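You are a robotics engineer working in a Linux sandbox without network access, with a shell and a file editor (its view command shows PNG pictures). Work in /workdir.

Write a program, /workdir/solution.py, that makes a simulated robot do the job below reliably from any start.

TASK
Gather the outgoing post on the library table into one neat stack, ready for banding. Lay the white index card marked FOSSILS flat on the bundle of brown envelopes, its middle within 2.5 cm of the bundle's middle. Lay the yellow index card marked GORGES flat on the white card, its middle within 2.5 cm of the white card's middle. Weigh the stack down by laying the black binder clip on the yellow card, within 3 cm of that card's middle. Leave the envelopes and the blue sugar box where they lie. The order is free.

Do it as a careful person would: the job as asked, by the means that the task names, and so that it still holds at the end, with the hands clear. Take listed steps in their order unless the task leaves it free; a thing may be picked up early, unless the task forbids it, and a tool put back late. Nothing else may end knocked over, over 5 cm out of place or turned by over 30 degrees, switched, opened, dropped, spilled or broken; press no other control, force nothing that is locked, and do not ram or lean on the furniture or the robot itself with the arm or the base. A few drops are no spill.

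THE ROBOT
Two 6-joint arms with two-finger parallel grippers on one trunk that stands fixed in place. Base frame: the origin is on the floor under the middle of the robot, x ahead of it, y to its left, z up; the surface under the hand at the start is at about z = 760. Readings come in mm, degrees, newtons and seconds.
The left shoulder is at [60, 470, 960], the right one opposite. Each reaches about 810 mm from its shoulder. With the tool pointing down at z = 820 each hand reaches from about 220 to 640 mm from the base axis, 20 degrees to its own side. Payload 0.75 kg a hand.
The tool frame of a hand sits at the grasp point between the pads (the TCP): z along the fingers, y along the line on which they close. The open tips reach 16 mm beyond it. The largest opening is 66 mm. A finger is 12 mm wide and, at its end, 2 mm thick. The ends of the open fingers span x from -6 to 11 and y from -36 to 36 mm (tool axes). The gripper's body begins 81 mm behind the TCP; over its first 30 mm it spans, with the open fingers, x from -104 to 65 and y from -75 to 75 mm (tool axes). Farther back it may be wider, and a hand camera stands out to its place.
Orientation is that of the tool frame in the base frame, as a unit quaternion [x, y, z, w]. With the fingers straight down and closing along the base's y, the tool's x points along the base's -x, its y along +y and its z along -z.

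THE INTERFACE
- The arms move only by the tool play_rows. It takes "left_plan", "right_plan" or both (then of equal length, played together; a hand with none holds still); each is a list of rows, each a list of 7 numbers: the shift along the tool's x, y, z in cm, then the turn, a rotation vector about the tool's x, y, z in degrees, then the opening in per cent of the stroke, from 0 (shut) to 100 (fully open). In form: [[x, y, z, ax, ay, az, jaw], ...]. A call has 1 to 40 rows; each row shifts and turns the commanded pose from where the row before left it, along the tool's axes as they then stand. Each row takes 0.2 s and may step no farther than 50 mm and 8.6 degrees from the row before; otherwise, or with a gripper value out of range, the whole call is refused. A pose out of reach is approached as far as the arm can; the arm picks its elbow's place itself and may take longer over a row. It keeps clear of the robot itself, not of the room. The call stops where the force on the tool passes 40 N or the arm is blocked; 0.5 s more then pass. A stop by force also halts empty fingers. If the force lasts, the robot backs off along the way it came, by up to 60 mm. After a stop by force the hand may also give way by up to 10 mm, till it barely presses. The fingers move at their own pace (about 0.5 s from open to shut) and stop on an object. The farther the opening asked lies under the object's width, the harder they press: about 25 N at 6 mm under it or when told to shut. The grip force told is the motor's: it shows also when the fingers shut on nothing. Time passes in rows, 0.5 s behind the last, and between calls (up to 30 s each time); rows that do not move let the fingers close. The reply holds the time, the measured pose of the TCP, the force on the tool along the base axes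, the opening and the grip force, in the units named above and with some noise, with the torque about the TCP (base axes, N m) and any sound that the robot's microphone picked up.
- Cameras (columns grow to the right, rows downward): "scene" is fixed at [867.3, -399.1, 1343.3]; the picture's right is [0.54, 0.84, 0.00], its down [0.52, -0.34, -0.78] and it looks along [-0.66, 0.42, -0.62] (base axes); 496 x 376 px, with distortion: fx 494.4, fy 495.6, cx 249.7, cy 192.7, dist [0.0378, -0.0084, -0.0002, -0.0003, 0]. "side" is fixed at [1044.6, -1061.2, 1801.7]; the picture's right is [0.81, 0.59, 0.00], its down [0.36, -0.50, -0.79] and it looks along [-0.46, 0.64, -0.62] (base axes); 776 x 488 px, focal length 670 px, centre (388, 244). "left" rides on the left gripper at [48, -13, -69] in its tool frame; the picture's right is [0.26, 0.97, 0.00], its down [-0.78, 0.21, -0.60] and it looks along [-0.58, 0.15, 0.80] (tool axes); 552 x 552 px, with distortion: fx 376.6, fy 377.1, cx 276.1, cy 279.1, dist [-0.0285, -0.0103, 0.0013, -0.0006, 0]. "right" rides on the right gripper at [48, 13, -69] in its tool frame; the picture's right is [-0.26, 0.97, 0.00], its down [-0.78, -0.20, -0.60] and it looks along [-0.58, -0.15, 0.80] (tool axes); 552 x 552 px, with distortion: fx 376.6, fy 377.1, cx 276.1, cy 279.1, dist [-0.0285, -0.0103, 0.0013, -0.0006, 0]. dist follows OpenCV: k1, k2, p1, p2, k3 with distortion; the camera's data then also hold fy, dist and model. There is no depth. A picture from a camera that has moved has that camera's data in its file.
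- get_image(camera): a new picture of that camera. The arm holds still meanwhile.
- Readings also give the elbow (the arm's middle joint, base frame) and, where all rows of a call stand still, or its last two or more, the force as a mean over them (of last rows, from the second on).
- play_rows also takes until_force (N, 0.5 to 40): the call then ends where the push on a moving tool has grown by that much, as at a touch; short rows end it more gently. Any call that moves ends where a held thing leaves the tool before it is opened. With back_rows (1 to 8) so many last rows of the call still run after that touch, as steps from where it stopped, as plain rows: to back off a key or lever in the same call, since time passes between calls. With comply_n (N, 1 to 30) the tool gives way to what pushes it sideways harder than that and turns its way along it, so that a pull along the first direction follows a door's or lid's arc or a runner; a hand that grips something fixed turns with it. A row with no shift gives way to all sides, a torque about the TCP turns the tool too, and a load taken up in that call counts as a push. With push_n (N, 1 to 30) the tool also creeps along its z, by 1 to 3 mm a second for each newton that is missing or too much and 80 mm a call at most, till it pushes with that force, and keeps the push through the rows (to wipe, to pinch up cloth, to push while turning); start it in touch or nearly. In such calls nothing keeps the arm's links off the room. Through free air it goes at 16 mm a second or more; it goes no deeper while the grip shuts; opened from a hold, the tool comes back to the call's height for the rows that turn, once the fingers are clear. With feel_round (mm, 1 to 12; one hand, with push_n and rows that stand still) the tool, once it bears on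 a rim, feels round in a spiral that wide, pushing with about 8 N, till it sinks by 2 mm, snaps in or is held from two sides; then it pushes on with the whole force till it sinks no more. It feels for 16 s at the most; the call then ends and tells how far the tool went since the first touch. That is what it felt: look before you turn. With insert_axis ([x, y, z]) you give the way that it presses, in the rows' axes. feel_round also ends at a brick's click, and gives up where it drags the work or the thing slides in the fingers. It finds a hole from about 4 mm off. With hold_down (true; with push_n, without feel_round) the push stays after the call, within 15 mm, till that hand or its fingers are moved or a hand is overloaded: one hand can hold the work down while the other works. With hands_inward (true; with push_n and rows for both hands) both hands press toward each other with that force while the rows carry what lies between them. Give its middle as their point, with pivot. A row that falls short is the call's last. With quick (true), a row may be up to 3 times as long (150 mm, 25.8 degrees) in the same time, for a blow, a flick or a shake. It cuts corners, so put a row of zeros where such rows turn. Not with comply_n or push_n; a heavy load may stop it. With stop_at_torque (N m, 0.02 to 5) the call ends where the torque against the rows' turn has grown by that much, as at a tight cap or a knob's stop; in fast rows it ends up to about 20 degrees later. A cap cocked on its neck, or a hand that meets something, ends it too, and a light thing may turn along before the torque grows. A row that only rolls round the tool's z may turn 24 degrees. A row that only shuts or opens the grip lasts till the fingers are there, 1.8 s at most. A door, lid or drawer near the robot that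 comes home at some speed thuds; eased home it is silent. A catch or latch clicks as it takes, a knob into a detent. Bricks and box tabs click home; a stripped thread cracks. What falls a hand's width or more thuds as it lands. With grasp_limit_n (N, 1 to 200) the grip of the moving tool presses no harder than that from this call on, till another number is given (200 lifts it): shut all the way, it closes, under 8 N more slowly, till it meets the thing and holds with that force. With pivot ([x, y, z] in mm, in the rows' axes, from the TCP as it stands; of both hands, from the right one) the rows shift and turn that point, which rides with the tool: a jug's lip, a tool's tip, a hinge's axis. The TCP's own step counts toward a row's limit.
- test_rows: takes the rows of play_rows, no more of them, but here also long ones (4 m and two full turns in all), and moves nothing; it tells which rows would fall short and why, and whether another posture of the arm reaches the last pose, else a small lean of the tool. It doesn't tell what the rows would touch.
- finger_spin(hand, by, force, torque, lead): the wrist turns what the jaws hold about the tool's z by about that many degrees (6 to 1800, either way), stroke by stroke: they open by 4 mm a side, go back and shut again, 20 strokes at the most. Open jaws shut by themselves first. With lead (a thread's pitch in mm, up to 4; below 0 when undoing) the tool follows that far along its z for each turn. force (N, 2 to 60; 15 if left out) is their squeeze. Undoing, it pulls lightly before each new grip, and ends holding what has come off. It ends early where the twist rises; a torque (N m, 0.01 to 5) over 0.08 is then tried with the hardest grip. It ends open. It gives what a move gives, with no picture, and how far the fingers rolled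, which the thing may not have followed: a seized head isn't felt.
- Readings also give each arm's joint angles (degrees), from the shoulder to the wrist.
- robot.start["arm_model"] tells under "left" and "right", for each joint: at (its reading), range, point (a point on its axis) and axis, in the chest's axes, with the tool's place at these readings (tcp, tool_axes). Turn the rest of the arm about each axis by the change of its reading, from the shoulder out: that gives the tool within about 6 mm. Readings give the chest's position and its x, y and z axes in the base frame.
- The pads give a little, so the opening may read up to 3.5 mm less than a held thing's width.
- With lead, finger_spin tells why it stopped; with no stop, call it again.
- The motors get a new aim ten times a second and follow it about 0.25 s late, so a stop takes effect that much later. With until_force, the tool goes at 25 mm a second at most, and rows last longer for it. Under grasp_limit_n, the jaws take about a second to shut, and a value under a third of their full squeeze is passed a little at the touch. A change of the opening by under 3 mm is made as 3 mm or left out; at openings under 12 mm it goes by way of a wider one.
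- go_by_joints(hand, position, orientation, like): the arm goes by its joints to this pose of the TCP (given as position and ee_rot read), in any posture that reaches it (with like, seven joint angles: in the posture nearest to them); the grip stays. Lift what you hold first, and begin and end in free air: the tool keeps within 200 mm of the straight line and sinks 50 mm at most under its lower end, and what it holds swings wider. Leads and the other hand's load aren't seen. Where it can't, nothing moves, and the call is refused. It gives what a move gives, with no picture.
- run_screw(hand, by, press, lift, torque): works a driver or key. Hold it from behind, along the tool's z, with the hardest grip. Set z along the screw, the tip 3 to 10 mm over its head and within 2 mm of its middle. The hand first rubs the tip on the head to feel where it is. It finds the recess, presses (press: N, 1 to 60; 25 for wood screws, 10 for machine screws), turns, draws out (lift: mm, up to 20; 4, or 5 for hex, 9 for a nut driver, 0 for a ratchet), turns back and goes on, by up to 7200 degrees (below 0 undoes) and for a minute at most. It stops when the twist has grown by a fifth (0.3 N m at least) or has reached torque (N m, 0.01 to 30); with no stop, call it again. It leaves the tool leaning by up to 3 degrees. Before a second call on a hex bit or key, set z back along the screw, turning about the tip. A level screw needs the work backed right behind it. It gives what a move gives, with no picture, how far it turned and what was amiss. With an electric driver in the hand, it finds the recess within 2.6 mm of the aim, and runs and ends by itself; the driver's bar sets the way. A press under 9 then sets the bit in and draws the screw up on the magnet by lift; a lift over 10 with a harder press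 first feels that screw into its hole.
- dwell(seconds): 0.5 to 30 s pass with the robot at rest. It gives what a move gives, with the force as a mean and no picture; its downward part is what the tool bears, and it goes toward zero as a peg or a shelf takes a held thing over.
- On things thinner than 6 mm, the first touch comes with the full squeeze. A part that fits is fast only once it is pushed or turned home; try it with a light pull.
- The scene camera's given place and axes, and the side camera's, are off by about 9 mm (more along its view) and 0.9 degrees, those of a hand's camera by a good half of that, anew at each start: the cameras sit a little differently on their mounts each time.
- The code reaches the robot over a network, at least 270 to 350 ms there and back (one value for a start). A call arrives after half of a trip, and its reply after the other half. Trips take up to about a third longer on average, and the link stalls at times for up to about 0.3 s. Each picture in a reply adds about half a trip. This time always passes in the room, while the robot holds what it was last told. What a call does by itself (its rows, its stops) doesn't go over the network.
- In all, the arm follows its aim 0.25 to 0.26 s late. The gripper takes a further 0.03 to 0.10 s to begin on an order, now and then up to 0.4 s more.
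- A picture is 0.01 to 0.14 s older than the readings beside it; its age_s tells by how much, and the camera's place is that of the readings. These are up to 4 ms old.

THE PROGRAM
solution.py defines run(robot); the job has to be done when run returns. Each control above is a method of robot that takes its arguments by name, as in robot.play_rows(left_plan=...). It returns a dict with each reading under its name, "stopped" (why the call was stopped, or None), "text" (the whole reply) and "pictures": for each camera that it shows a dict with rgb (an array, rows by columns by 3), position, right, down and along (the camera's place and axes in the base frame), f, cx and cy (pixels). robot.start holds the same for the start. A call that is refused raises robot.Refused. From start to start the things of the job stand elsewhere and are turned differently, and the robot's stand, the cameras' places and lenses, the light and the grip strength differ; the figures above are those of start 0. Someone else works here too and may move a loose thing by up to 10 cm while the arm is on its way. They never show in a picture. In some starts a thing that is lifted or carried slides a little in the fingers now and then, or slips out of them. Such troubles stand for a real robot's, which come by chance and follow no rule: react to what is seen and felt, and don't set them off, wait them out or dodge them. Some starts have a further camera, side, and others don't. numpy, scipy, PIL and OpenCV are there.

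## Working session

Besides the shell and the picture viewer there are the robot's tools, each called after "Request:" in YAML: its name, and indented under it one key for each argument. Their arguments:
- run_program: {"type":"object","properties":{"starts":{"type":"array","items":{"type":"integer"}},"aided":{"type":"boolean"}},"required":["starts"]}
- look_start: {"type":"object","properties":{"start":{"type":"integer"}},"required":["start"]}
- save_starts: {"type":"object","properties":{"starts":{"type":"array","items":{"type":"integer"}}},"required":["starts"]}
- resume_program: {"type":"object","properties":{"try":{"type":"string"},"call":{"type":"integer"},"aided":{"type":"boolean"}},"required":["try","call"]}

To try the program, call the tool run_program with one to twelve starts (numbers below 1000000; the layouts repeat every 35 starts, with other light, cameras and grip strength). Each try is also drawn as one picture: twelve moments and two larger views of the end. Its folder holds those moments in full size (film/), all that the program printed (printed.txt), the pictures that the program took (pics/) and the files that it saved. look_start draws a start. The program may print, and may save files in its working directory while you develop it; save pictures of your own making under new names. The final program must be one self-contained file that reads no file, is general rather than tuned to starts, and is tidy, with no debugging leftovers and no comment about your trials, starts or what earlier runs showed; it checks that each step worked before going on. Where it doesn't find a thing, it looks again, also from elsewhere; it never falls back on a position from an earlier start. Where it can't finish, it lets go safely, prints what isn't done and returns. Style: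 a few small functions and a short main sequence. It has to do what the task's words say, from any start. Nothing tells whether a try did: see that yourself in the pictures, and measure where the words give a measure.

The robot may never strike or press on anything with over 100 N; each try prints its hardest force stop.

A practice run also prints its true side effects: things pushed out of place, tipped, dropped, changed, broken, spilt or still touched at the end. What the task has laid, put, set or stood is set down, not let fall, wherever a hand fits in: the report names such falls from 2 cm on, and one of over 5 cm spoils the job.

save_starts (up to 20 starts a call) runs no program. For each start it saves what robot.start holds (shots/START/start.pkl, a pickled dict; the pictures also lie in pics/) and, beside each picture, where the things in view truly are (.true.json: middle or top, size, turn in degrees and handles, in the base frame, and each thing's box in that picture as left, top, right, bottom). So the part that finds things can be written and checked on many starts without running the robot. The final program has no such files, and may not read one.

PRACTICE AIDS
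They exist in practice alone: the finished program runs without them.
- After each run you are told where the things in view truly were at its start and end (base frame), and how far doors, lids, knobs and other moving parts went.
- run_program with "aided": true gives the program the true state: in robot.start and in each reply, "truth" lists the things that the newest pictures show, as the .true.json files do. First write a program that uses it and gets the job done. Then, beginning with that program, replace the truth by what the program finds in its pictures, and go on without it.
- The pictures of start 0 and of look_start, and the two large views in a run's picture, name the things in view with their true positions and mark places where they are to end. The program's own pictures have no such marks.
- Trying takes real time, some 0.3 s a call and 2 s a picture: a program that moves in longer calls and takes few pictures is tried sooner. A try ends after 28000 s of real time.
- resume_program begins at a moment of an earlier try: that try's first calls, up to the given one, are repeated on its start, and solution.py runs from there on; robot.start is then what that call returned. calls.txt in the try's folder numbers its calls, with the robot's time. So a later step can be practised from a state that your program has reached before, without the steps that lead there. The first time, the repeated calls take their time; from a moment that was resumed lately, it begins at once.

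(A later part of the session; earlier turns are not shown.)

View /tmp/m0.png

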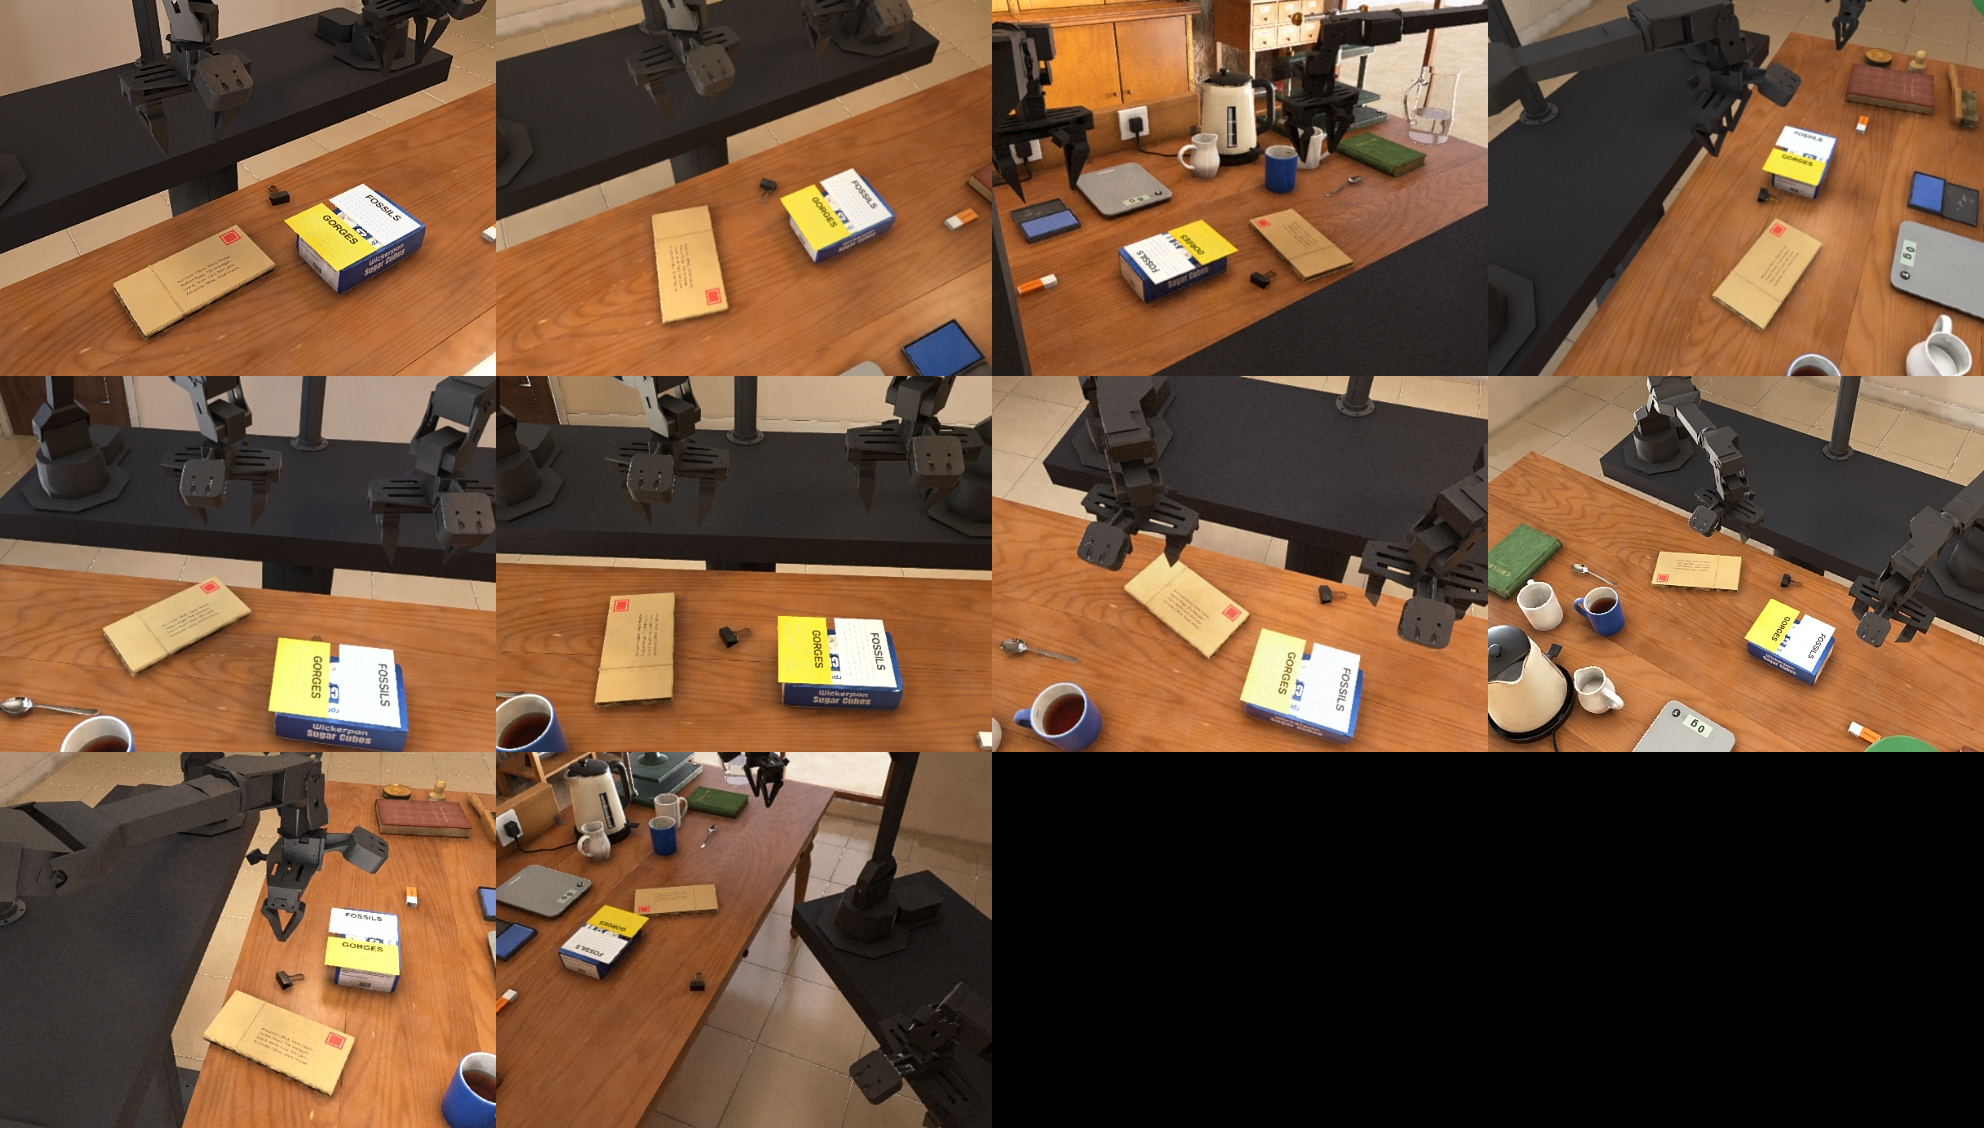

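View /tmp/m1.png

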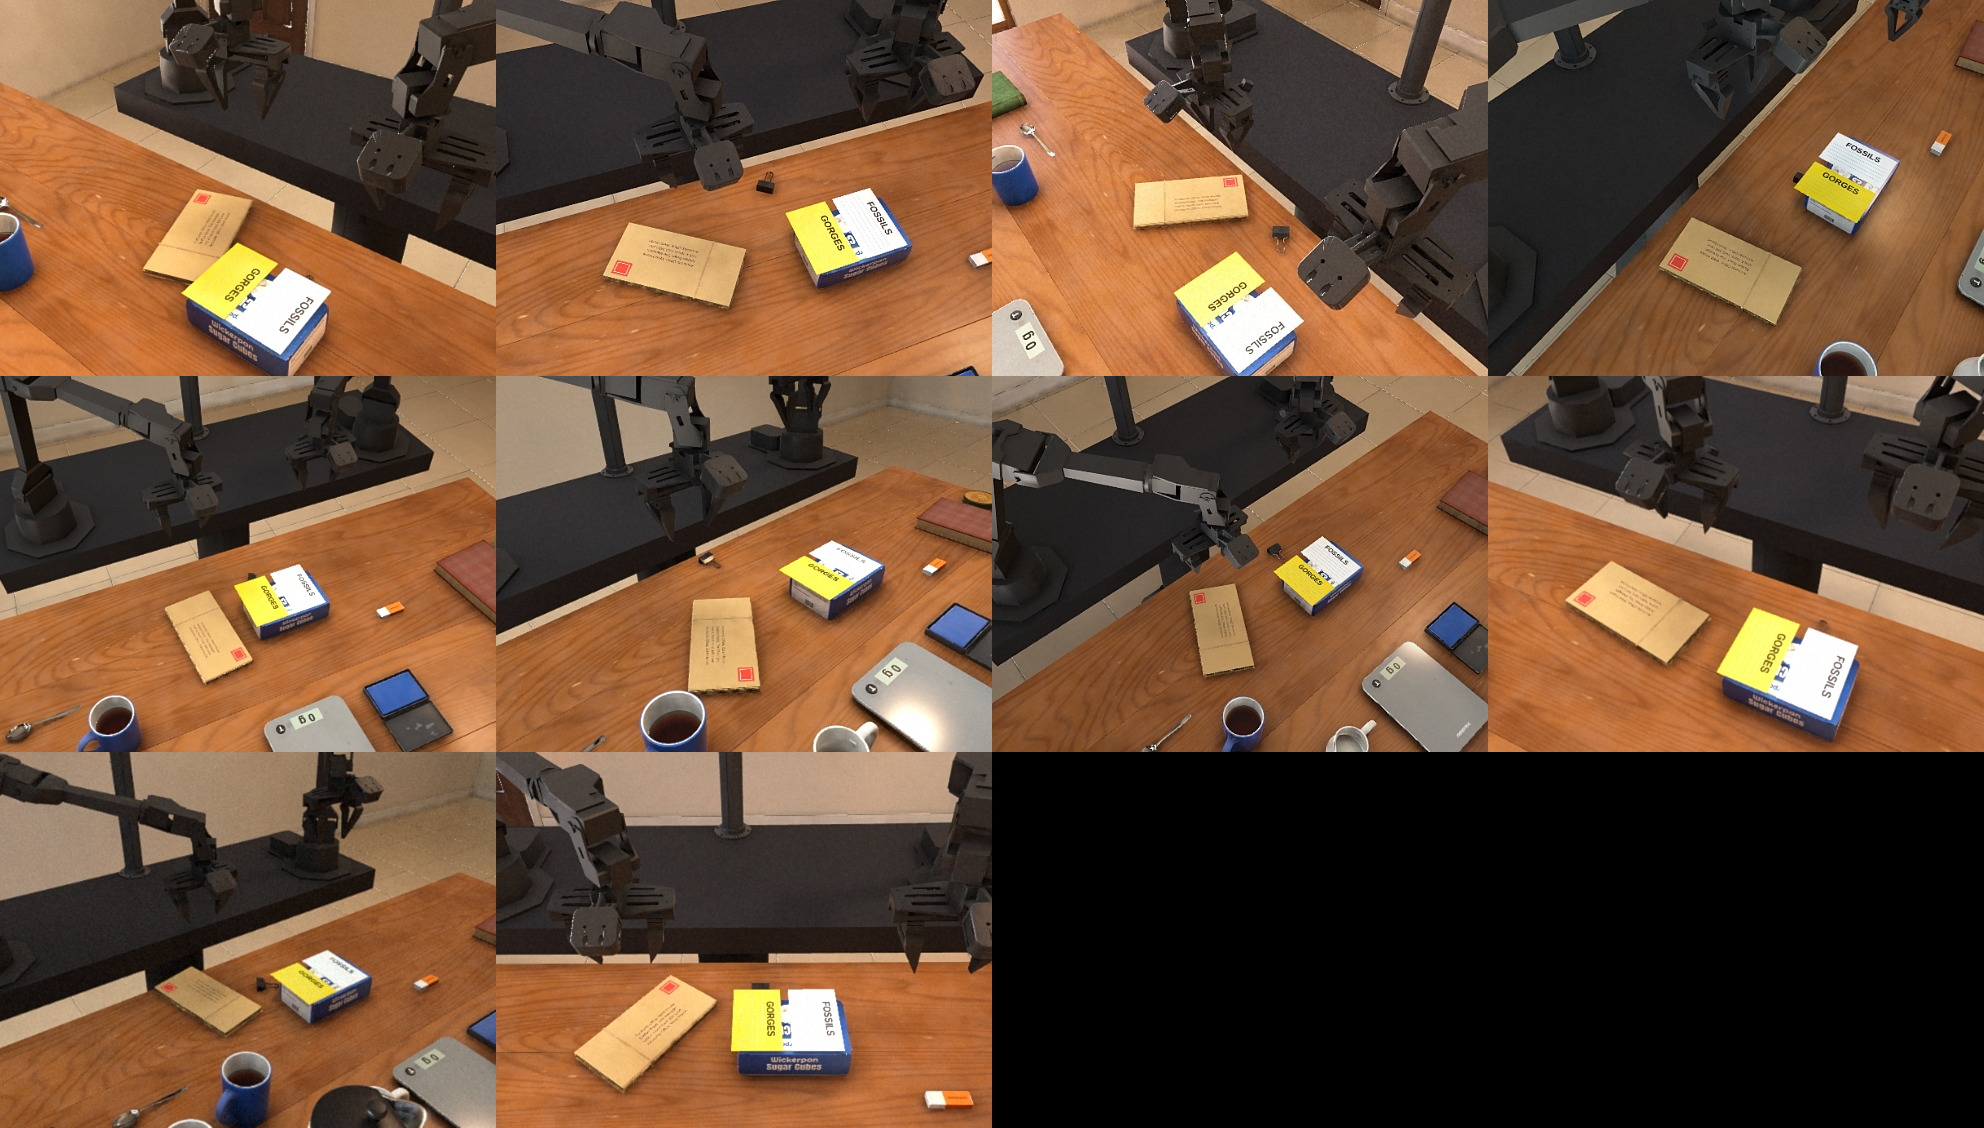

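Request:
save_starts:
  starts: [20,21,22,23,24,25,26,27,28,29,30,31,32,33,34,35,44,39,45,48]

```text
shots/20: start.pkl, pics/000_scene.true.json, pics/000_right.true.json, pics/000_left.true.json, pics/000_side.true.json
shots/21: start.pkl, pics/000_scene.true.json, pics/000_right.true.json, pics/000_left.true.json, pics/000_side.true.json
shots/22: start.pkl, pics/000_scene.true.json, pics/000_right.true.json, pics/000_left.true.json, pics/000_side.true.json
shots/23: start.pkl, pics/000_scene.true.json, pics/000_right.true.json, pics/000_left.true.json, pics/000_side.true.json
shots/24: start.pkl, pics/000_scene.true.json, pics/000_right.true.json, pics/000_left.true.json, pics/000_side.true.json
shots/25: start.pkl, pics/000_scene.true.json, pics/000_right.true.json, pics/000_left.true.json, pics/000_side.true.json
shots/26: start.pkl, pics/000_scene.true.json, pics/000_right.true.json, pics/000_left.true.json, pics/000_side.true.json
shots/27: start.pkl, pics/000_scene.true.json, pics/000_right.true.json, pics/000_left.true.json, pics/000_side.true.json
shots/28: start.pkl, pics/000_scene.true.json, pics/000_right.true.json, pics/000_left.true.json, pics/000_side.true.json
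shots/29: start.pkl, pics/000_scene.true.json, pics/000_right.true.json, pics/000_left.true.json, pics/000_side.true.json
shots/30: start.pkl, pics/000_scene.true.json, pics/000_right.true.json, pics/000_left.true.json, pics/000_side.true.json
shots/31: start.pkl, pics/000_scene.true.json, pics/000_right.true.json, pics/000_left.true.json, pics/000_side.true.json
shots/32: start.pkl, pics/000_scene.true.json, pics/000_right.true.json, pics/000_left.true.json, pics/000_side.true.json
shots/33: start.pkl, pics/000_scene.true.json, pics/000_right.true.json, pics/000_left.true.json, pics/000_side.true.json
shots/34: start.pkl, pics/000_scene.true.json, pics/000_right.true.json, pics/000_left.true.json, pics/000_side.true.json
shots/35: start.pkl, pics/000_scene.true.json, pics/000_right.true.json, pics/000_left.true.json, pics/000_side.true.json
shots/44: start.pkl, pics/000_scene.true.json, pics/000_right.true.json, pics/000_left.true.json, pics/000_side.true.json
shots/39: start.pkl, pics/000_scene.true.json, pics/000_right.true.json, pics/000_left.true.json, pics/000_side.true.json
shots/45: start.pkl, pics/000_scene.true.json, pics/000_right.true.json, pics/000_left.true.json, pics/000_side.true.json
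shots/48: start.pkl, pics/000_scene.true.json, pics/000_right.true.json, pics/000_left.true.json, pics/000_side.true.json
```

```bash
cd /workdir; cat > summ.py <<'E'
import json,glob,pickle,sys,os
ids=sorted(int(d) for d in os.listdir('shots'))
for i in ids:
    if i<int(sys.argv[1]): continue
    T={}
    for c in ['scene','side','left','right']:
        try: t=json.load(open(f'shots/{i}/pics/000_{c}.true.json'))
        except: continue
        for th in t['things']:
            T[(th['name'],tuple(th['centre']))]=th
    s=pickle.load(open(f'shots/{i}/start.pkl','rb'))
    print('---',i, len(s['pictures']), s['left_position'], s['right_position'], s['pictures']['scene']['position'])
    print('    ',' | '.join(f"{n.split()[-1]} {c[0]:.0f},{c[1]:.0f},{c[2]:.0f} {th.get('yaw'):.0f}" for (n,c),th in sorted(T.items()) if n in('binder clip','bundle of envelopes','index card','sugar box','mug')))
E
python3 summ.py 20
python3 -c "
from PIL import Image
import os
ids=sorted(int(d) for d in os.listdir('shots'))[20:]
M=Image.new('RGB',(496*4,376*5))
for j,i in enumerate(ids):
    M.paste(Image.open(f'shots/{i}/pics/000_scene.png'),(j%4*496,j//4*376))
M.save(f'/tmp/m0.png')
"
```

```text
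--- 20 4 [364.5, 204.7, 995.8] [341.2, -94.4, 1005.9] [1190.  -139.2 1638.2]
     clip 287,75,768 -86 | envelopes 424,-169,767 -179 | card 470,73,815 0 | card 470,163,815 0 | mug 640,-210,807 -70 | box 483,128,787 -90
--- 21 4 [362.1, 274.1, 1048.4] [288.8, -29.7, 1052.0] [ 399.7 -516.8 1467.2]
     clip 340,94,768 -168 | envelopes 319,-118,767 55 | card 420,87,815 0 | card 420,177,815 0 | mug 590,-160,807 -70 | box 433,142,787 -90
--- 22 4 [393.8, 225.3, 1018.2] [284.0, -58.8, 932.1] [1369.8 -157.7 1468.5]
     clip 270,-51,768 33 | envelopes 471,-146,767 67 | card 470,87,815 0 | card 470,177,815 0 | box 483,142,787 -90
--- 23 4 [369.0, 196.6, 960.4] [276.3, -88.5, 1060.9] [ 916.5 -164.6 1298. ]
     clip 252,87,768 -138 | envelopes 317,-173,767 166 | card 420,34,815 0 | card 420,124,815 0 | mug 590,-260,807 -70 | box 433,89,787 -90
--- 24 4 [326.4, 137.1, 1054.2] [397.5, -127.5, 956.5] [ 768.5  407.7 1788.4]
     clip 266,55,768 92 | envelopes 334,-138,767 -143 | card 420,24,815 0 | card 420,114,815 0 | mug 590,-260,807 -70 | mug 640,-400,807 -120 | box 433,79,787 -90
--- 25 4 [334.1, 116.8, 1046.7] [385.3, -162.1, 970.6] [ 659.9  356.7 1395.7]
     clip 253,42,768 36 | envelopes 341,-177,767 -121 | card 364,5,815 0 | card 364,95,815 0 | mug 590,-410,807 -70 | box 377,60,787 -90
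--- 26 4 [331.3, 125.0, 1012.6] [372.4, -190.9, 1026.3] [ 903.  -102.6 1525.1]
     clip 300,-2,768 -111 | envelopes 498,-206,767 -39 | card 470,-43,815 0 | card 470,47,815 0 | box 483,12,787 -90
--- 27 4 [367.8, 199.8, 1005.8] [330.6, -127.8, 1053.3] [1073.  -229.1 1665.2]
     clip 257,51,768 144 | envelopes 338,-167,767 -97 | card 420,45,815 0 | card 420,135,815 0 | box 433,100,787 -90
--- 28 4 [328.8, 132.5, 1044.1] [327.1, -135.0, 1039.8] [ 932.8  -51.4 1288.9]
     clip 235,-12,768 41 | envelopes 324,-180,767 134 | card 420,13,815 0 | card 420,103,815 0 | mug 590,-260,807 -70 | box 433,68,787 -90
--- 29 4 [380.1, 172.6, 953.4] [315.8, -161.4, 1046.9] [ 964.3  164.5 1319.4]
     clip 293,-34,768 94 | envelopes 419,-182,767 -7 | card 420,22,815 0 | card 420,112,815 0 | box 433,77,787 -90
--- 30 4 [328.5, 132.5, 1027.5] [331.5, -123.9, 1005.5] [ 785.8 -464.3 1410.9]
     clip 308,46,768 180 | envelopes 429,-209,767 171 | card 470,12,815 0 | card 470,102,815 0 | mug 640,-360,807 -70 | box 483,67,787 -90
--- 31 4 [384.0, 251.1, 954.8] [399.1, -124.8, 963.0] [ 900.8  -69.1 1359.5]
     clip 262,47,768 101 | envelopes 334,-104,767 17 | card 470,73,815 0 | card 470,163,815 0 | mug 640,-410,807 -70 | box 483,128,787 -90
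--- 32 4 [402.1, 289.5, 1016.8] [333.2, -118.6, 983.8] [ 959.6  111.7 1348. ]
     clip 313,96,768 71 | envelopes 338,-134,767 138 | card 470,45,815 0 | card 470,135,815 0 | mug 640,-210,807 -70 | box 483,100,787 -90
--- 33 4 [379.6, 175.7, 982.8] [325.8, -138.6, 1032.5] [ 942.6 -218.5 1415.4]
     clip 318,-5,768 -109 | envelopes 442,-202,767 15 | card 420,37,815 0 | card 420,127,815 0 | mug 590,-410,807 -70 | box 433,92,787 -90
--- 34 4 [365.9, 202.0, 977.7] [278.1, -81.4, 1050.9] [1089.1 -255.  1307.4]
     clip 293,108,768 75 | envelopes 479,-225,767 139 | card 470,46,815 0 | card 470,136,815 0 | box 483,101,787 -90
--- 35 4 [340.3, 97.7, 1029.0] [381.1, -171.4, 980.4] [ 875.8 -359.9 1333.3]
     clip 294,8,768 76 | envelopes 390,-209,767 92 | card 470,-19,815 0 | card 470,71,815 0 | mug 640,-360,807 -70 | box 483,36,787 -90
--- 39 4 [322.2, 147.1, 1027.4] [340.5, -96.0, 996.1] [ 715.1 -446.1 1437.2]
     clip 369,40,768 59 | envelopes 349,-183,767 135 | card 470,29,815 0 | card 470,119,815 0 | mug 640,-210,807 -70 | box 483,84,787 -90
--- 44 4 [353.6, -4.9, 976.3] [173.9, -809.7, 981.8] [  313.3 -1111.5  1656.9]
     clip 460,-513,768 159 | envelopes 425,-811,767 -15 | card 591,-726,815 -45 | card 655,-662,815 -45 | mug 375,-1096,807 -115
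--- 45 4 [325.4, 139.1, 1001.7] [392.6, -144.2, 963.7] [ 447.5 -998.4 1444. ]
     clip 379,47,768 92 | envelopes 385,-155,767 -162 | card 470,-21,815 0 | card 470,69,815 0 | mug 640,-360,807 -70 | box 483,34,787 -90
--- 48 4 [398.3, 247.5, 1002.9] [402.0, -111.6, 954.1] [ -66.1  462.7 1435. ]
     clip 346,71,768 1 | envelopes 344,-182,767 -172 | card 420,34,815 0 | card 420,124,815 0 | mug 590,-260,807 -70 | mug 640,-400,807 -120 | box 433,89,787 -90
```

View /tmp/m0.png

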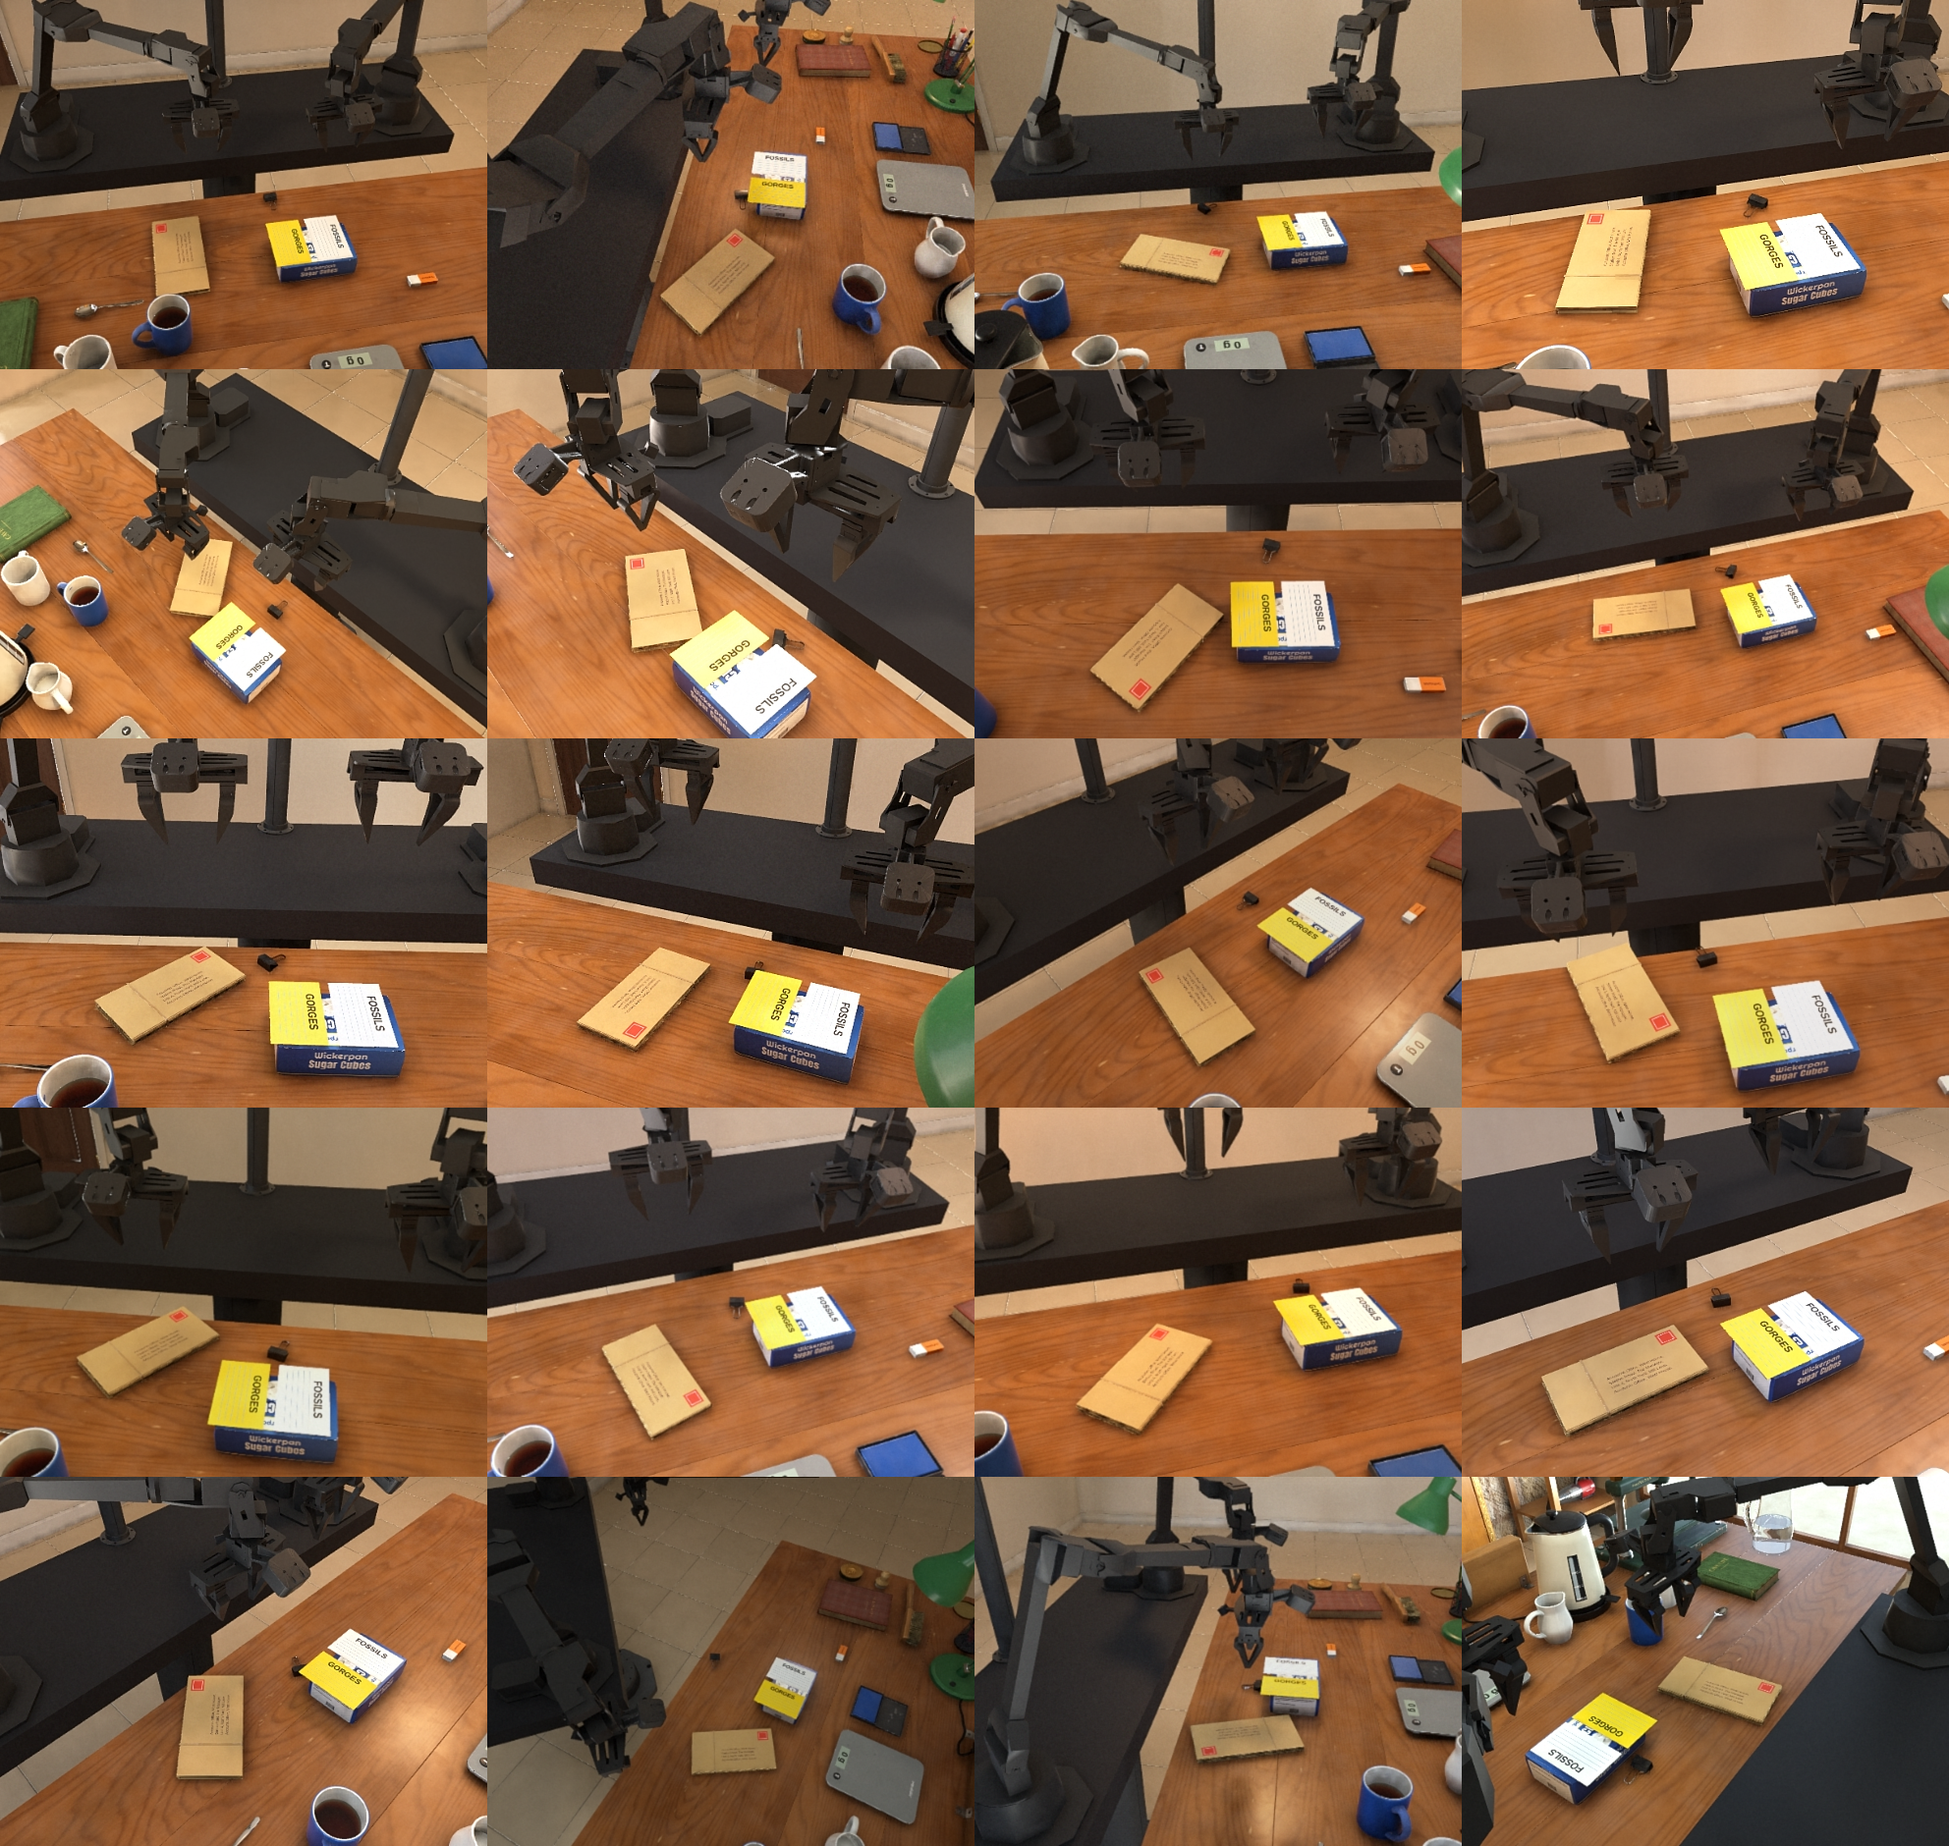

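```bash
mkdir -p /workdir/dev; cd /workdir; cat > dev/base.py <<'E'
import numpy as np, cv2, pickle
from scipy.spatial.transform import Rotation as Rot

def pose(R, p):
    T = np.eye(4); T[:3,:3] = R; T[:3,3] = p
    return T
def rv(v): return Rot.from_rotvec(np.radians(v)).as_matrix()
def read_pose(r, hand):
    return pose(Rot.from_quat(r[hand+'_ee_rot']).as_matrix(), r[hand+'_position'])
def tool_R(heading, pitch, roll=90):
    """fingers point along heading, pitched down; roll 0: closing axis level, camera below; 90: y up"""
    h,p=np.radians([heading,pitch])
    z=np.array([np.cos(h)*np.cos(p),np.sin(h)*np.cos(p),-np.sin(p)])
    y=np.array([-np.sin(h),np.cos(h),0]); x=np.cross(y,z)
    return np.c_[x,y,z]@rv([0,0,roll])
class Arm:
    def __init__(s, robot, hand):
        s.robot, s.hand = robot, hand
        s.last = robot.start
        s.cmd = read_pose(robot.start, hand); s.jaw = 100*robot.start[hand+'_finger_gap']/66
        s.log=[]
    def rows(s, goals, mm=35, deg=7):
        rows=[]; cur=s.cmd; jaw=s.jaw
        for G,j in goals:
            j = jaw if j is None else j
            D=np.linalg.inv(cur)@G
            w=Rot.from_matrix(D[:3,:3]).as_rotvec()
            n=int(max(1,np.ceil(np.linalg.norm(D[:3,3])/mm),np.ceil(np.degrees(np.linalg.norm(w))/deg)))
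            A=cur
            for k in range(1,n+1):
                B=A@pose(Rot.from_rotvec(w*k/n).as_matrix(),D[:3,3]*k/n)
                d=np.linalg.inv(cur)@B
                rows.append([*map(float,d[:3,3]/10),*map(float,np.degrees(Rot.from_matrix(d[:3,:3]).as_rotvec())),float(np.clip(jaw+(j-jaw)*k/n,0,100))])
                cur=B
            jaw=j
        return rows,cur,jaw
    def go(s, goals, mm=35, deg=7, **kw):
        if isinstance(goals,np.ndarray): goals=[(goals,None)]
        rows,s.cmd,s.jaw=s.rows(goals,mm,deg)
        for i in range(0,len(rows),40):
            s.last=s.robot.play_rows(**{s.hand+'_plan':rows[i:i+40]},**kw)
            if s.last['stopped']: break
        s.report()
        return s.last
    def report(s):
        r=s.last; M=read_pose(r,s.hand)
        print(f"t={r['time_s']} stop={r['stopped']} pos={np.round(M[:3,3],1)} err={np.round(M[:3,3]-s.cmd[:3,3],1)} rot={np.round(np.degrees(Rot.from_matrix(M[:3,:3]@s.cmd[:3,:3].T).as_rotvec()),1)} F={r[s.hand+'_ft_force']} gap={r[s.hand+'_finger_gap']} gf={r[s.hand+'_grip_force']} q={r[s.hand+'_joint angles']} pics={list(r['pictures'])}")
def truth(r):
    t=r.get('truth')
    if isinstance(t,dict): t=t['things']
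    for th in t or []:
        if th['name'] in('index card','binder clip','bundle of envelopes','sugar box'):
            print('    ',th['name'],th['centre'],th.get('size'),'yaw',th.get('yaw'),'tilt',th.get('tilt'),th.get('foot_top_z'))
E
cat > dev/e1.py <<'E'
def run(robot):
    print([m for m in dir(robot) if not m.startswith('_')])
    print(robot.start['truth'])
    a=Arm(robot,'right')
    r=a.go(pose(a.cmd[:3,:3],a.cmd[:3,3]+[0,0,30]))
    print(r['text']); print(r.keys())
    for i in range(3): a.go(a.cmd)
    a.go(pose(tool_R(0,90,0),[400,-60,1000]))
    r=robot.get_image(camera='right'); print(r['text'], r.keys())
    G=pose(tool_R(35,20,90),[340,20,900])
    rows,_,_=a.rows([(G,None)])
    print(robot.test_rows(right_plan=rows))
    a.go(G)
    for c in ['right','scene','side','left']: robot.get_image(camera=c)
    a.go(pose(tool_R(35,20,90),[365,40,862]))
    for c in ['right','scene','side']: r=robot.get_image(camera=c)
    truth(r)
E
cat dev/base.py dev/e1.py > solution.py
```

```text
(no output)
```

Request:
run_program:
  starts: [0]
  aided: true

```text
start 0: the program ran to its end; ended at 15 s after 16 calls; force stops 0; side effects: none; picture: runs/003_start0/film.png
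truly, at the start (base frame, mm): index card middle [470.0, 71.0, 815.0], turned 0.0 degrees; bundle of envelopes middle [390.0, -209.0, 767.0], turned 92.0 degrees; index card middle [470.0, -19.0, 815.0], turned 0.0 degrees; binder clip middle [294.0, 8.0, 768.0], turned 76.0 degrees; sugar box middle [483.0, 36.0, 787.0], turned -90.0 degrees; eraser middle [580.0, 256.0, 766.0], turned -90.0 degrees; mug middle [640.0, -360.0, 807.0], turned -70.0 degrees; teaspoon middle [540.0, -470.0, 767.0], turned -85.0 degrees; kitchen scale tare button middle [744.0, -65.0, 779.0], slid to -0.0 (shut 0.0, open 2.0)
truly, at the end (base frame, mm): index card middle [470.0, 71.0, 815.0], turned 0.0 degrees; bundle of envelopes middle [390.0, -209.0, 767.0], turned 92.0 degrees; index card middle [470.0, -19.0, 815.0], turned 0.0 degrees; binder clip middle [294.0, 8.0, 768.0], turned 76.0 degrees; sugar box middle [483.0, 36.0, 787.0], turned -90.0 degrees; eraser middle [580.0, 256.0, 766.0], turned -90.0 degrees; kitchen scale tare button middle [744.0, -65.0, 779.0], slid to -0.0 (shut 0.0, open 2.0)
truly, parts that move: kitchen scale tare button slides from 0 (shut) to 2 (open) mm: -0 at the start, -0 to -0 on the way, -0 at the end
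]
taken dict_keys(['stopped', 'text', 'taken', 'truth', 'pictures'])
{'stopped': None, 'text': 'right hand would fall short: row 11, 12, 13 (row 11: joint 6 at its end (1 is at the shoulder); short by 11.0 mm and 7.0 degrees; another posture of the arm reaches the last pose)', 'right hand would fall short': 'row 11, 12, 13 (row 11: joint 6 at its end (1 is at the shoulder); short by 11.0 mm and 7.0 degrees; another posture of the arm reaches the last pose)', 'truth': [{'name': 'index card', 'centre': [470.0, 71.0, 815.0], 'size': [127.0, 76.0, 2.0], 'yaw': 0.0, 'tilt': 0, 'foot_top_z': [813.0, 817.0]}, {'name': 'bundle of envelopes', 'centre': [390.0, -209.0, 767.0], 'size': [224.0, 114.0, 14.0], 'yaw': 92.0, 'tilt': 0, 'foot_top_z': [760.0, 774.0]}, {'name': 'index card', 'centre': [470.0, -19.0, 815.0], 'size': [127.0, 76.0, 2.0], 'yaw': 0.0, 'tilt': 0, 'foot_top_z': [813.0, 817.0]}, {'name': 'binder clip', 'centre': [294.0, 8.0, 768.0], 'size': [32.0, 53.0, 17.0], 'yaw': 76.0, 'tilt': 0, 'foot_top_z': [760.0, 777.0]}, {'name': 'sugar box', 'centre': [483.0, 36.0, 787.0], 'size': [170.0, 112.0, 54.0], 'yaw': -90.0, 'tilt': 0, 'foot_top_z': [760.0, 814.0]}, {'name': 'eraser', 'centre': [580.0, 256.0, 766.0], 'size': [62.0, 22.0, 12.0], 'yaw': -90.0, 'tilt': 0, 'foot_top_z': [760.0, 772.0]}, {'name': 'kitchen scale tare button', 'centre': [744.0, -65.0, 779.0], 'handles': [[744.0, -65.0, 781.0]], 'moves': 'slides', 'axis': [0.0, 0.0, -1.0], 'now': -0.0, 'shut_open': [0.0, 2.0]}, {'name': 'mug', 'centre': [640.0, -360.0, 807.0], 'size': [116.0, 78.0, 95.0], 'yaw': -70.0, 'tilt': 0, 'foot_top_z': [760.0, 855.0], 'handles': [[658.0, -410.0, 815.0]]}], 'pictures': {}}
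t=9.9 stop=None pos=[356.6   2.5 933.6] err=[ 16.6 -17.5  33.6] rot=[-15.3   8.1  11.7] F=[1.5, 1.4, 2.7] gap=65.9 gf=0.0 q=[63.7, 19.7, 0.0, 105.2, -80.6, 16.8, 174.9] pics=[]
t=13.2 stop=None pos=[357.5   3.6 917.8] err=[ -7.5 -36.4  55.8] rot=[-16.7   8.5  11.8] F=[-6.9, -13.3, 2.0] gap=65.9 gf=0.2 q=[63.7, 21.7, 0.0, 104.8, -81.5, 16.8, 175.5] pics=[]
     index card [470.0, 71.0, 815.0] [127.0, 76.0, 2.0] yaw 0.0 tilt 0 [813.0, 817.0]
     bundle of envelopes [390.0, -209.0, 767.0] [224.0, 114.0, 14.0] yaw 92.0 tilt 0 [760.0, 774.0]
     index card [470.0, -19.0, 815.0] [127.0, 76.0, 2.0] yaw 0.0 tilt 0 [813.0, 817.0]
     binder clip [294.0, 8.0, 768.0] [32.0, 53.0, 17.0] yaw 76.0 tilt 0 [760.0, 777.0]
     sugar box [483.0, 36.0, 787.0] [170.0, 112.0, 54.0] yaw -90.0 tilt 0 [760.0, 814.0]
```

```bash
cd /workdir/runs/003_start0; ls . pics film; cat calls.txt; cut -c1-600 printed.txt
```

```text
.:
calls.txt
film
film.png
pics
printed.txt
solution.py

film:
00_0s.png
01_0s.png
02_6s.png
03_6s.png
04_6s.png
05_11s.png
06_11s.png
07_14s.png
08_14s.png
09_14s.png
10_15s.png
11_15s.png

pics:
000_left.json
000_left.png
000_right.json
000_right.png
000_scene.json
000_scene.png
000_side.json
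000_side.png
007_right.json
007_right.png
010_right.json
010_right.png
011_scene.json
011_scene.png
012_side.json
012_side.png
013_left.json
013_left.png
015_right.json
015_right.png
016_scene.json
016_scene.png
017_side.json
017_side.png
1 0.9 s play_rows
2 2.0 s play_rows
3 3.1 s play_rows
4 4.1 s play_rows
5 5.8 s play_rows
6 6.1 s get_image
7 6.7 s test_rows
8 9.9 s play_rows
9 10.3 s get_image
10 10.8 s get_image
11 11.4 s get_image
12 11.9 s get_image
13 13.2 s play_rows
14 13.5 s get_image
15 14.1 s get_image
16 14.6 s get_image
['Refused', 'start']
[{'name': 'index card', 'centre': [470.0, 71.0, 815.0], 'size': [127.0, 76.0, 2.0], 'yaw': 0.0, 'tilt': 0, 'foot_top_z': [813.0, 817.0]}, {'name': 'bundle of envelopes', 'centre': [390.0, -209.0, 767.0], 'size': [224.0, 114.0, 14.0], 'yaw': 92.0, 'tilt': 0, 'foot_top_z': [760.0, 774.0]}, {'name': 'index card', 'centre': [470.0, -19.0, 815.0], 'size': [127.0, 76.0, 2.0], 'yaw': 0.0, 'tilt': 0, 'foot_top_z': [813.0, 817.0]}, {'name': 'binder clip', 'centre': [294.0, 8.0, 768.0], 'size': [32.0, 53.0, 17.0], 'yaw': 76.0, 'tilt': 0, 'foot_top_z': [760.0, 777.0]}, {'name': 'sugar box', 'centre': [48
t=0.9 stop=None pos=[ 375.1 -183.2 1021.7] err=[-1.  -0.4 -7.5] rot=[-0.7  0.6  0.1] F=[-5.2, -7.0, -8.6] gap=65.9 gf=0.1 q=[42.4, 14.3, 0.0, 78.4, -0.1, 88.8, 42.2] pics=[]
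time_s: 0.9
left_position: [374.4, 186.5, 1008.0]
left_ee_rot: [0.001, 1.0, 0.005, -0.005]
left_ft_force: [-5.9, 7.3, -4.0]
left_torque: [-0.3, -0.22, 0.01]
left_finger_gap: 65.9
left_grip_force: 0.0
left_joint angles: [42.1, 13.5, 0.0, 82.3, 0.0, 85.1, 41.9]
left_elbow: [155.1, 384.0, 1237.9]
right_position: [375.1, -183.2, 1021.7]
right_ee_rot: [-0.001, 1.0, -0.01, -0.01]
right_ft_force: [-5.2, -7.0, -8.6]
right_torque: [0.35, -0.2, 0.02]
right_finger_gap: 65.9
right_grip_force: 0.1
right_joint angles: [42.4, 14.3, 0.0, 78.4, -0.1, 88.8, 42.2]
right_elbow: [158.0, -381.1, 1236.2]
right joints allow a turn about the tool's z of: [130.0, -210.0]
chest position: [0.1, 0.0, 959.9]
chest axes: [[1.0, 0.0, 0.0], [0.0, 1.0, 0.0], [0.0, 0.0, 1.0]]
dict_keys(['stopped', 'text', 'time_s', 'left_position', 'left_ee_rot', 'left_ft_force', 'left_torque', 'left_finger_gap', 'left_grip_force', 'left_joint angles', 'left_elbow', 'right_position', 'right_ee_rot', 'right_ft_force', 'right_torque', 'right_finger_gap', 'right_grip_force', 'right_joint angles', 'right_elbow', "right joints allow a turn about the tool's z of", 'chest position', 'chest axes', 'truth', 'pictures'])
t=2.0 stop=None pos=[ 375.  -183.  1022.7] err=[-1.1 -0.2 -6.5] rot=[-0.7  0.6  0.1] F=[-4.2, -3.8, -7.9] gap=65.9 gf=0.1 q=[42.4, 14.3, 0.0, 78.3, -0.1, 89.0, 42.2] pics=[]
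t=3.1 stop=None pos=[ 375.  -183.  1022.7] err=[-1.1 -0.2 -6.5] rot=[-0.7  0.6  0.1] F=[-4.6, -3.2, -7.8] gap=65.9 gf=0.0 q=[42.4, 14.3, 0.0, 78.3, -0.1, 89.0, 42.2] pics=[]
t=4.1 stop=None pos=[ 375.  -183.  1022.7] err=[-1.1 -0.2 -6.5] rot=[-0.7  0.6  0.1] F=[-4.5, -3.5, -6.3] gap=65.9 gf=0.0 q=[42.4, 14.3, 0.0, 78.3, -0.1, 89.0, 42.2] pics=[]
t=5.8 stop=None pos=[ 398.9  -62.1 1002.2] err=[-1.1 -2.1  2.2] rot=[-0.1 -0.1  0.2] F=[-17.5, -22.7, -10.4] gap=65.9 gf=0.1 q=[50.3, 38.6, 0.0, 42.8, -0.1, 98.6, 50.1] pics=[]
taken dict_keys(['stopped', 'text', 'taken', 'truth', 'pictures'])
{'stopped': None, 'text': 'right hand would fall short: row 11, 12, 13 (row 11: joint 6 at its end (1 is at the shoulder); short by 11.0 mm and 7.0 degrees; another posture of the arm reaches the last pose)', 'right hand would fall short': 'row 11, 12, 13 (row 11: joint 6 at its end (1 is at the shoulder); short by 11.0 mm and 7.0 degrees; another posture of the arm reaches the last pose)', 'truth': [{'name': 'index card', 'centre': [470.0, 71.0, 815.0], 'size': [127.0, 76.0, 2.0], 'yaw': 0.0, 'tilt': 0, 'foot_top_z': [813.0, 817.0]}, {'name': 'bundle of envelopes', 'centre': [390.0, -209.0, 7
t=9.9 stop=None pos=[356.6   2.5 933.6] err=[ 16.6 -17.5  33.6] rot=[-15.3   8.1  11.7] F=[1.5, 1.4, 2.7] gap=65.9 gf=0.0 q=[63.7, 19.7, 0.0, 105.2, -80.6, 16.8, 174.9] pics=[]
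t=13.2 stop=None pos=[357.5   3.6 917.8] err=[ -7.5 -36.4  55.8] rot=[-16.7   8.5  11.8] F=[-6.9, -13.3, 2.0] gap=65.9 gf=0.2 q=[63.7, 21.7, 0.0, 104.8, -81.5, 16.8, 175.5] pics=[]
     index card [470.0, 71.0, 815.0] [127.0, 76.0, 2.0] yaw 0.0 tilt 0 [813.0, 817.0]
     bundle of envelopes [390.0, -209.0, 767.0] [224.0, 114.0, 14.0] yaw 92.0 tilt 0 [760.0, 774.0]
     index card [470.0, -19.0, 815.0] [127.0, 76.0, 2.0] yaw 0.0 tilt 0 [813.0, 817.0]
     binder clip [294.0, 8.0, 768.0] [32.0, 53.0, 17.0] yaw 76.0 tilt 0 [760.0, 777.0]
     sugar box [483.0, 36.0, 787.0] [170.0, 112.0, 54.0] yaw -90.0 tilt 0 [760.0, 814.0]
```

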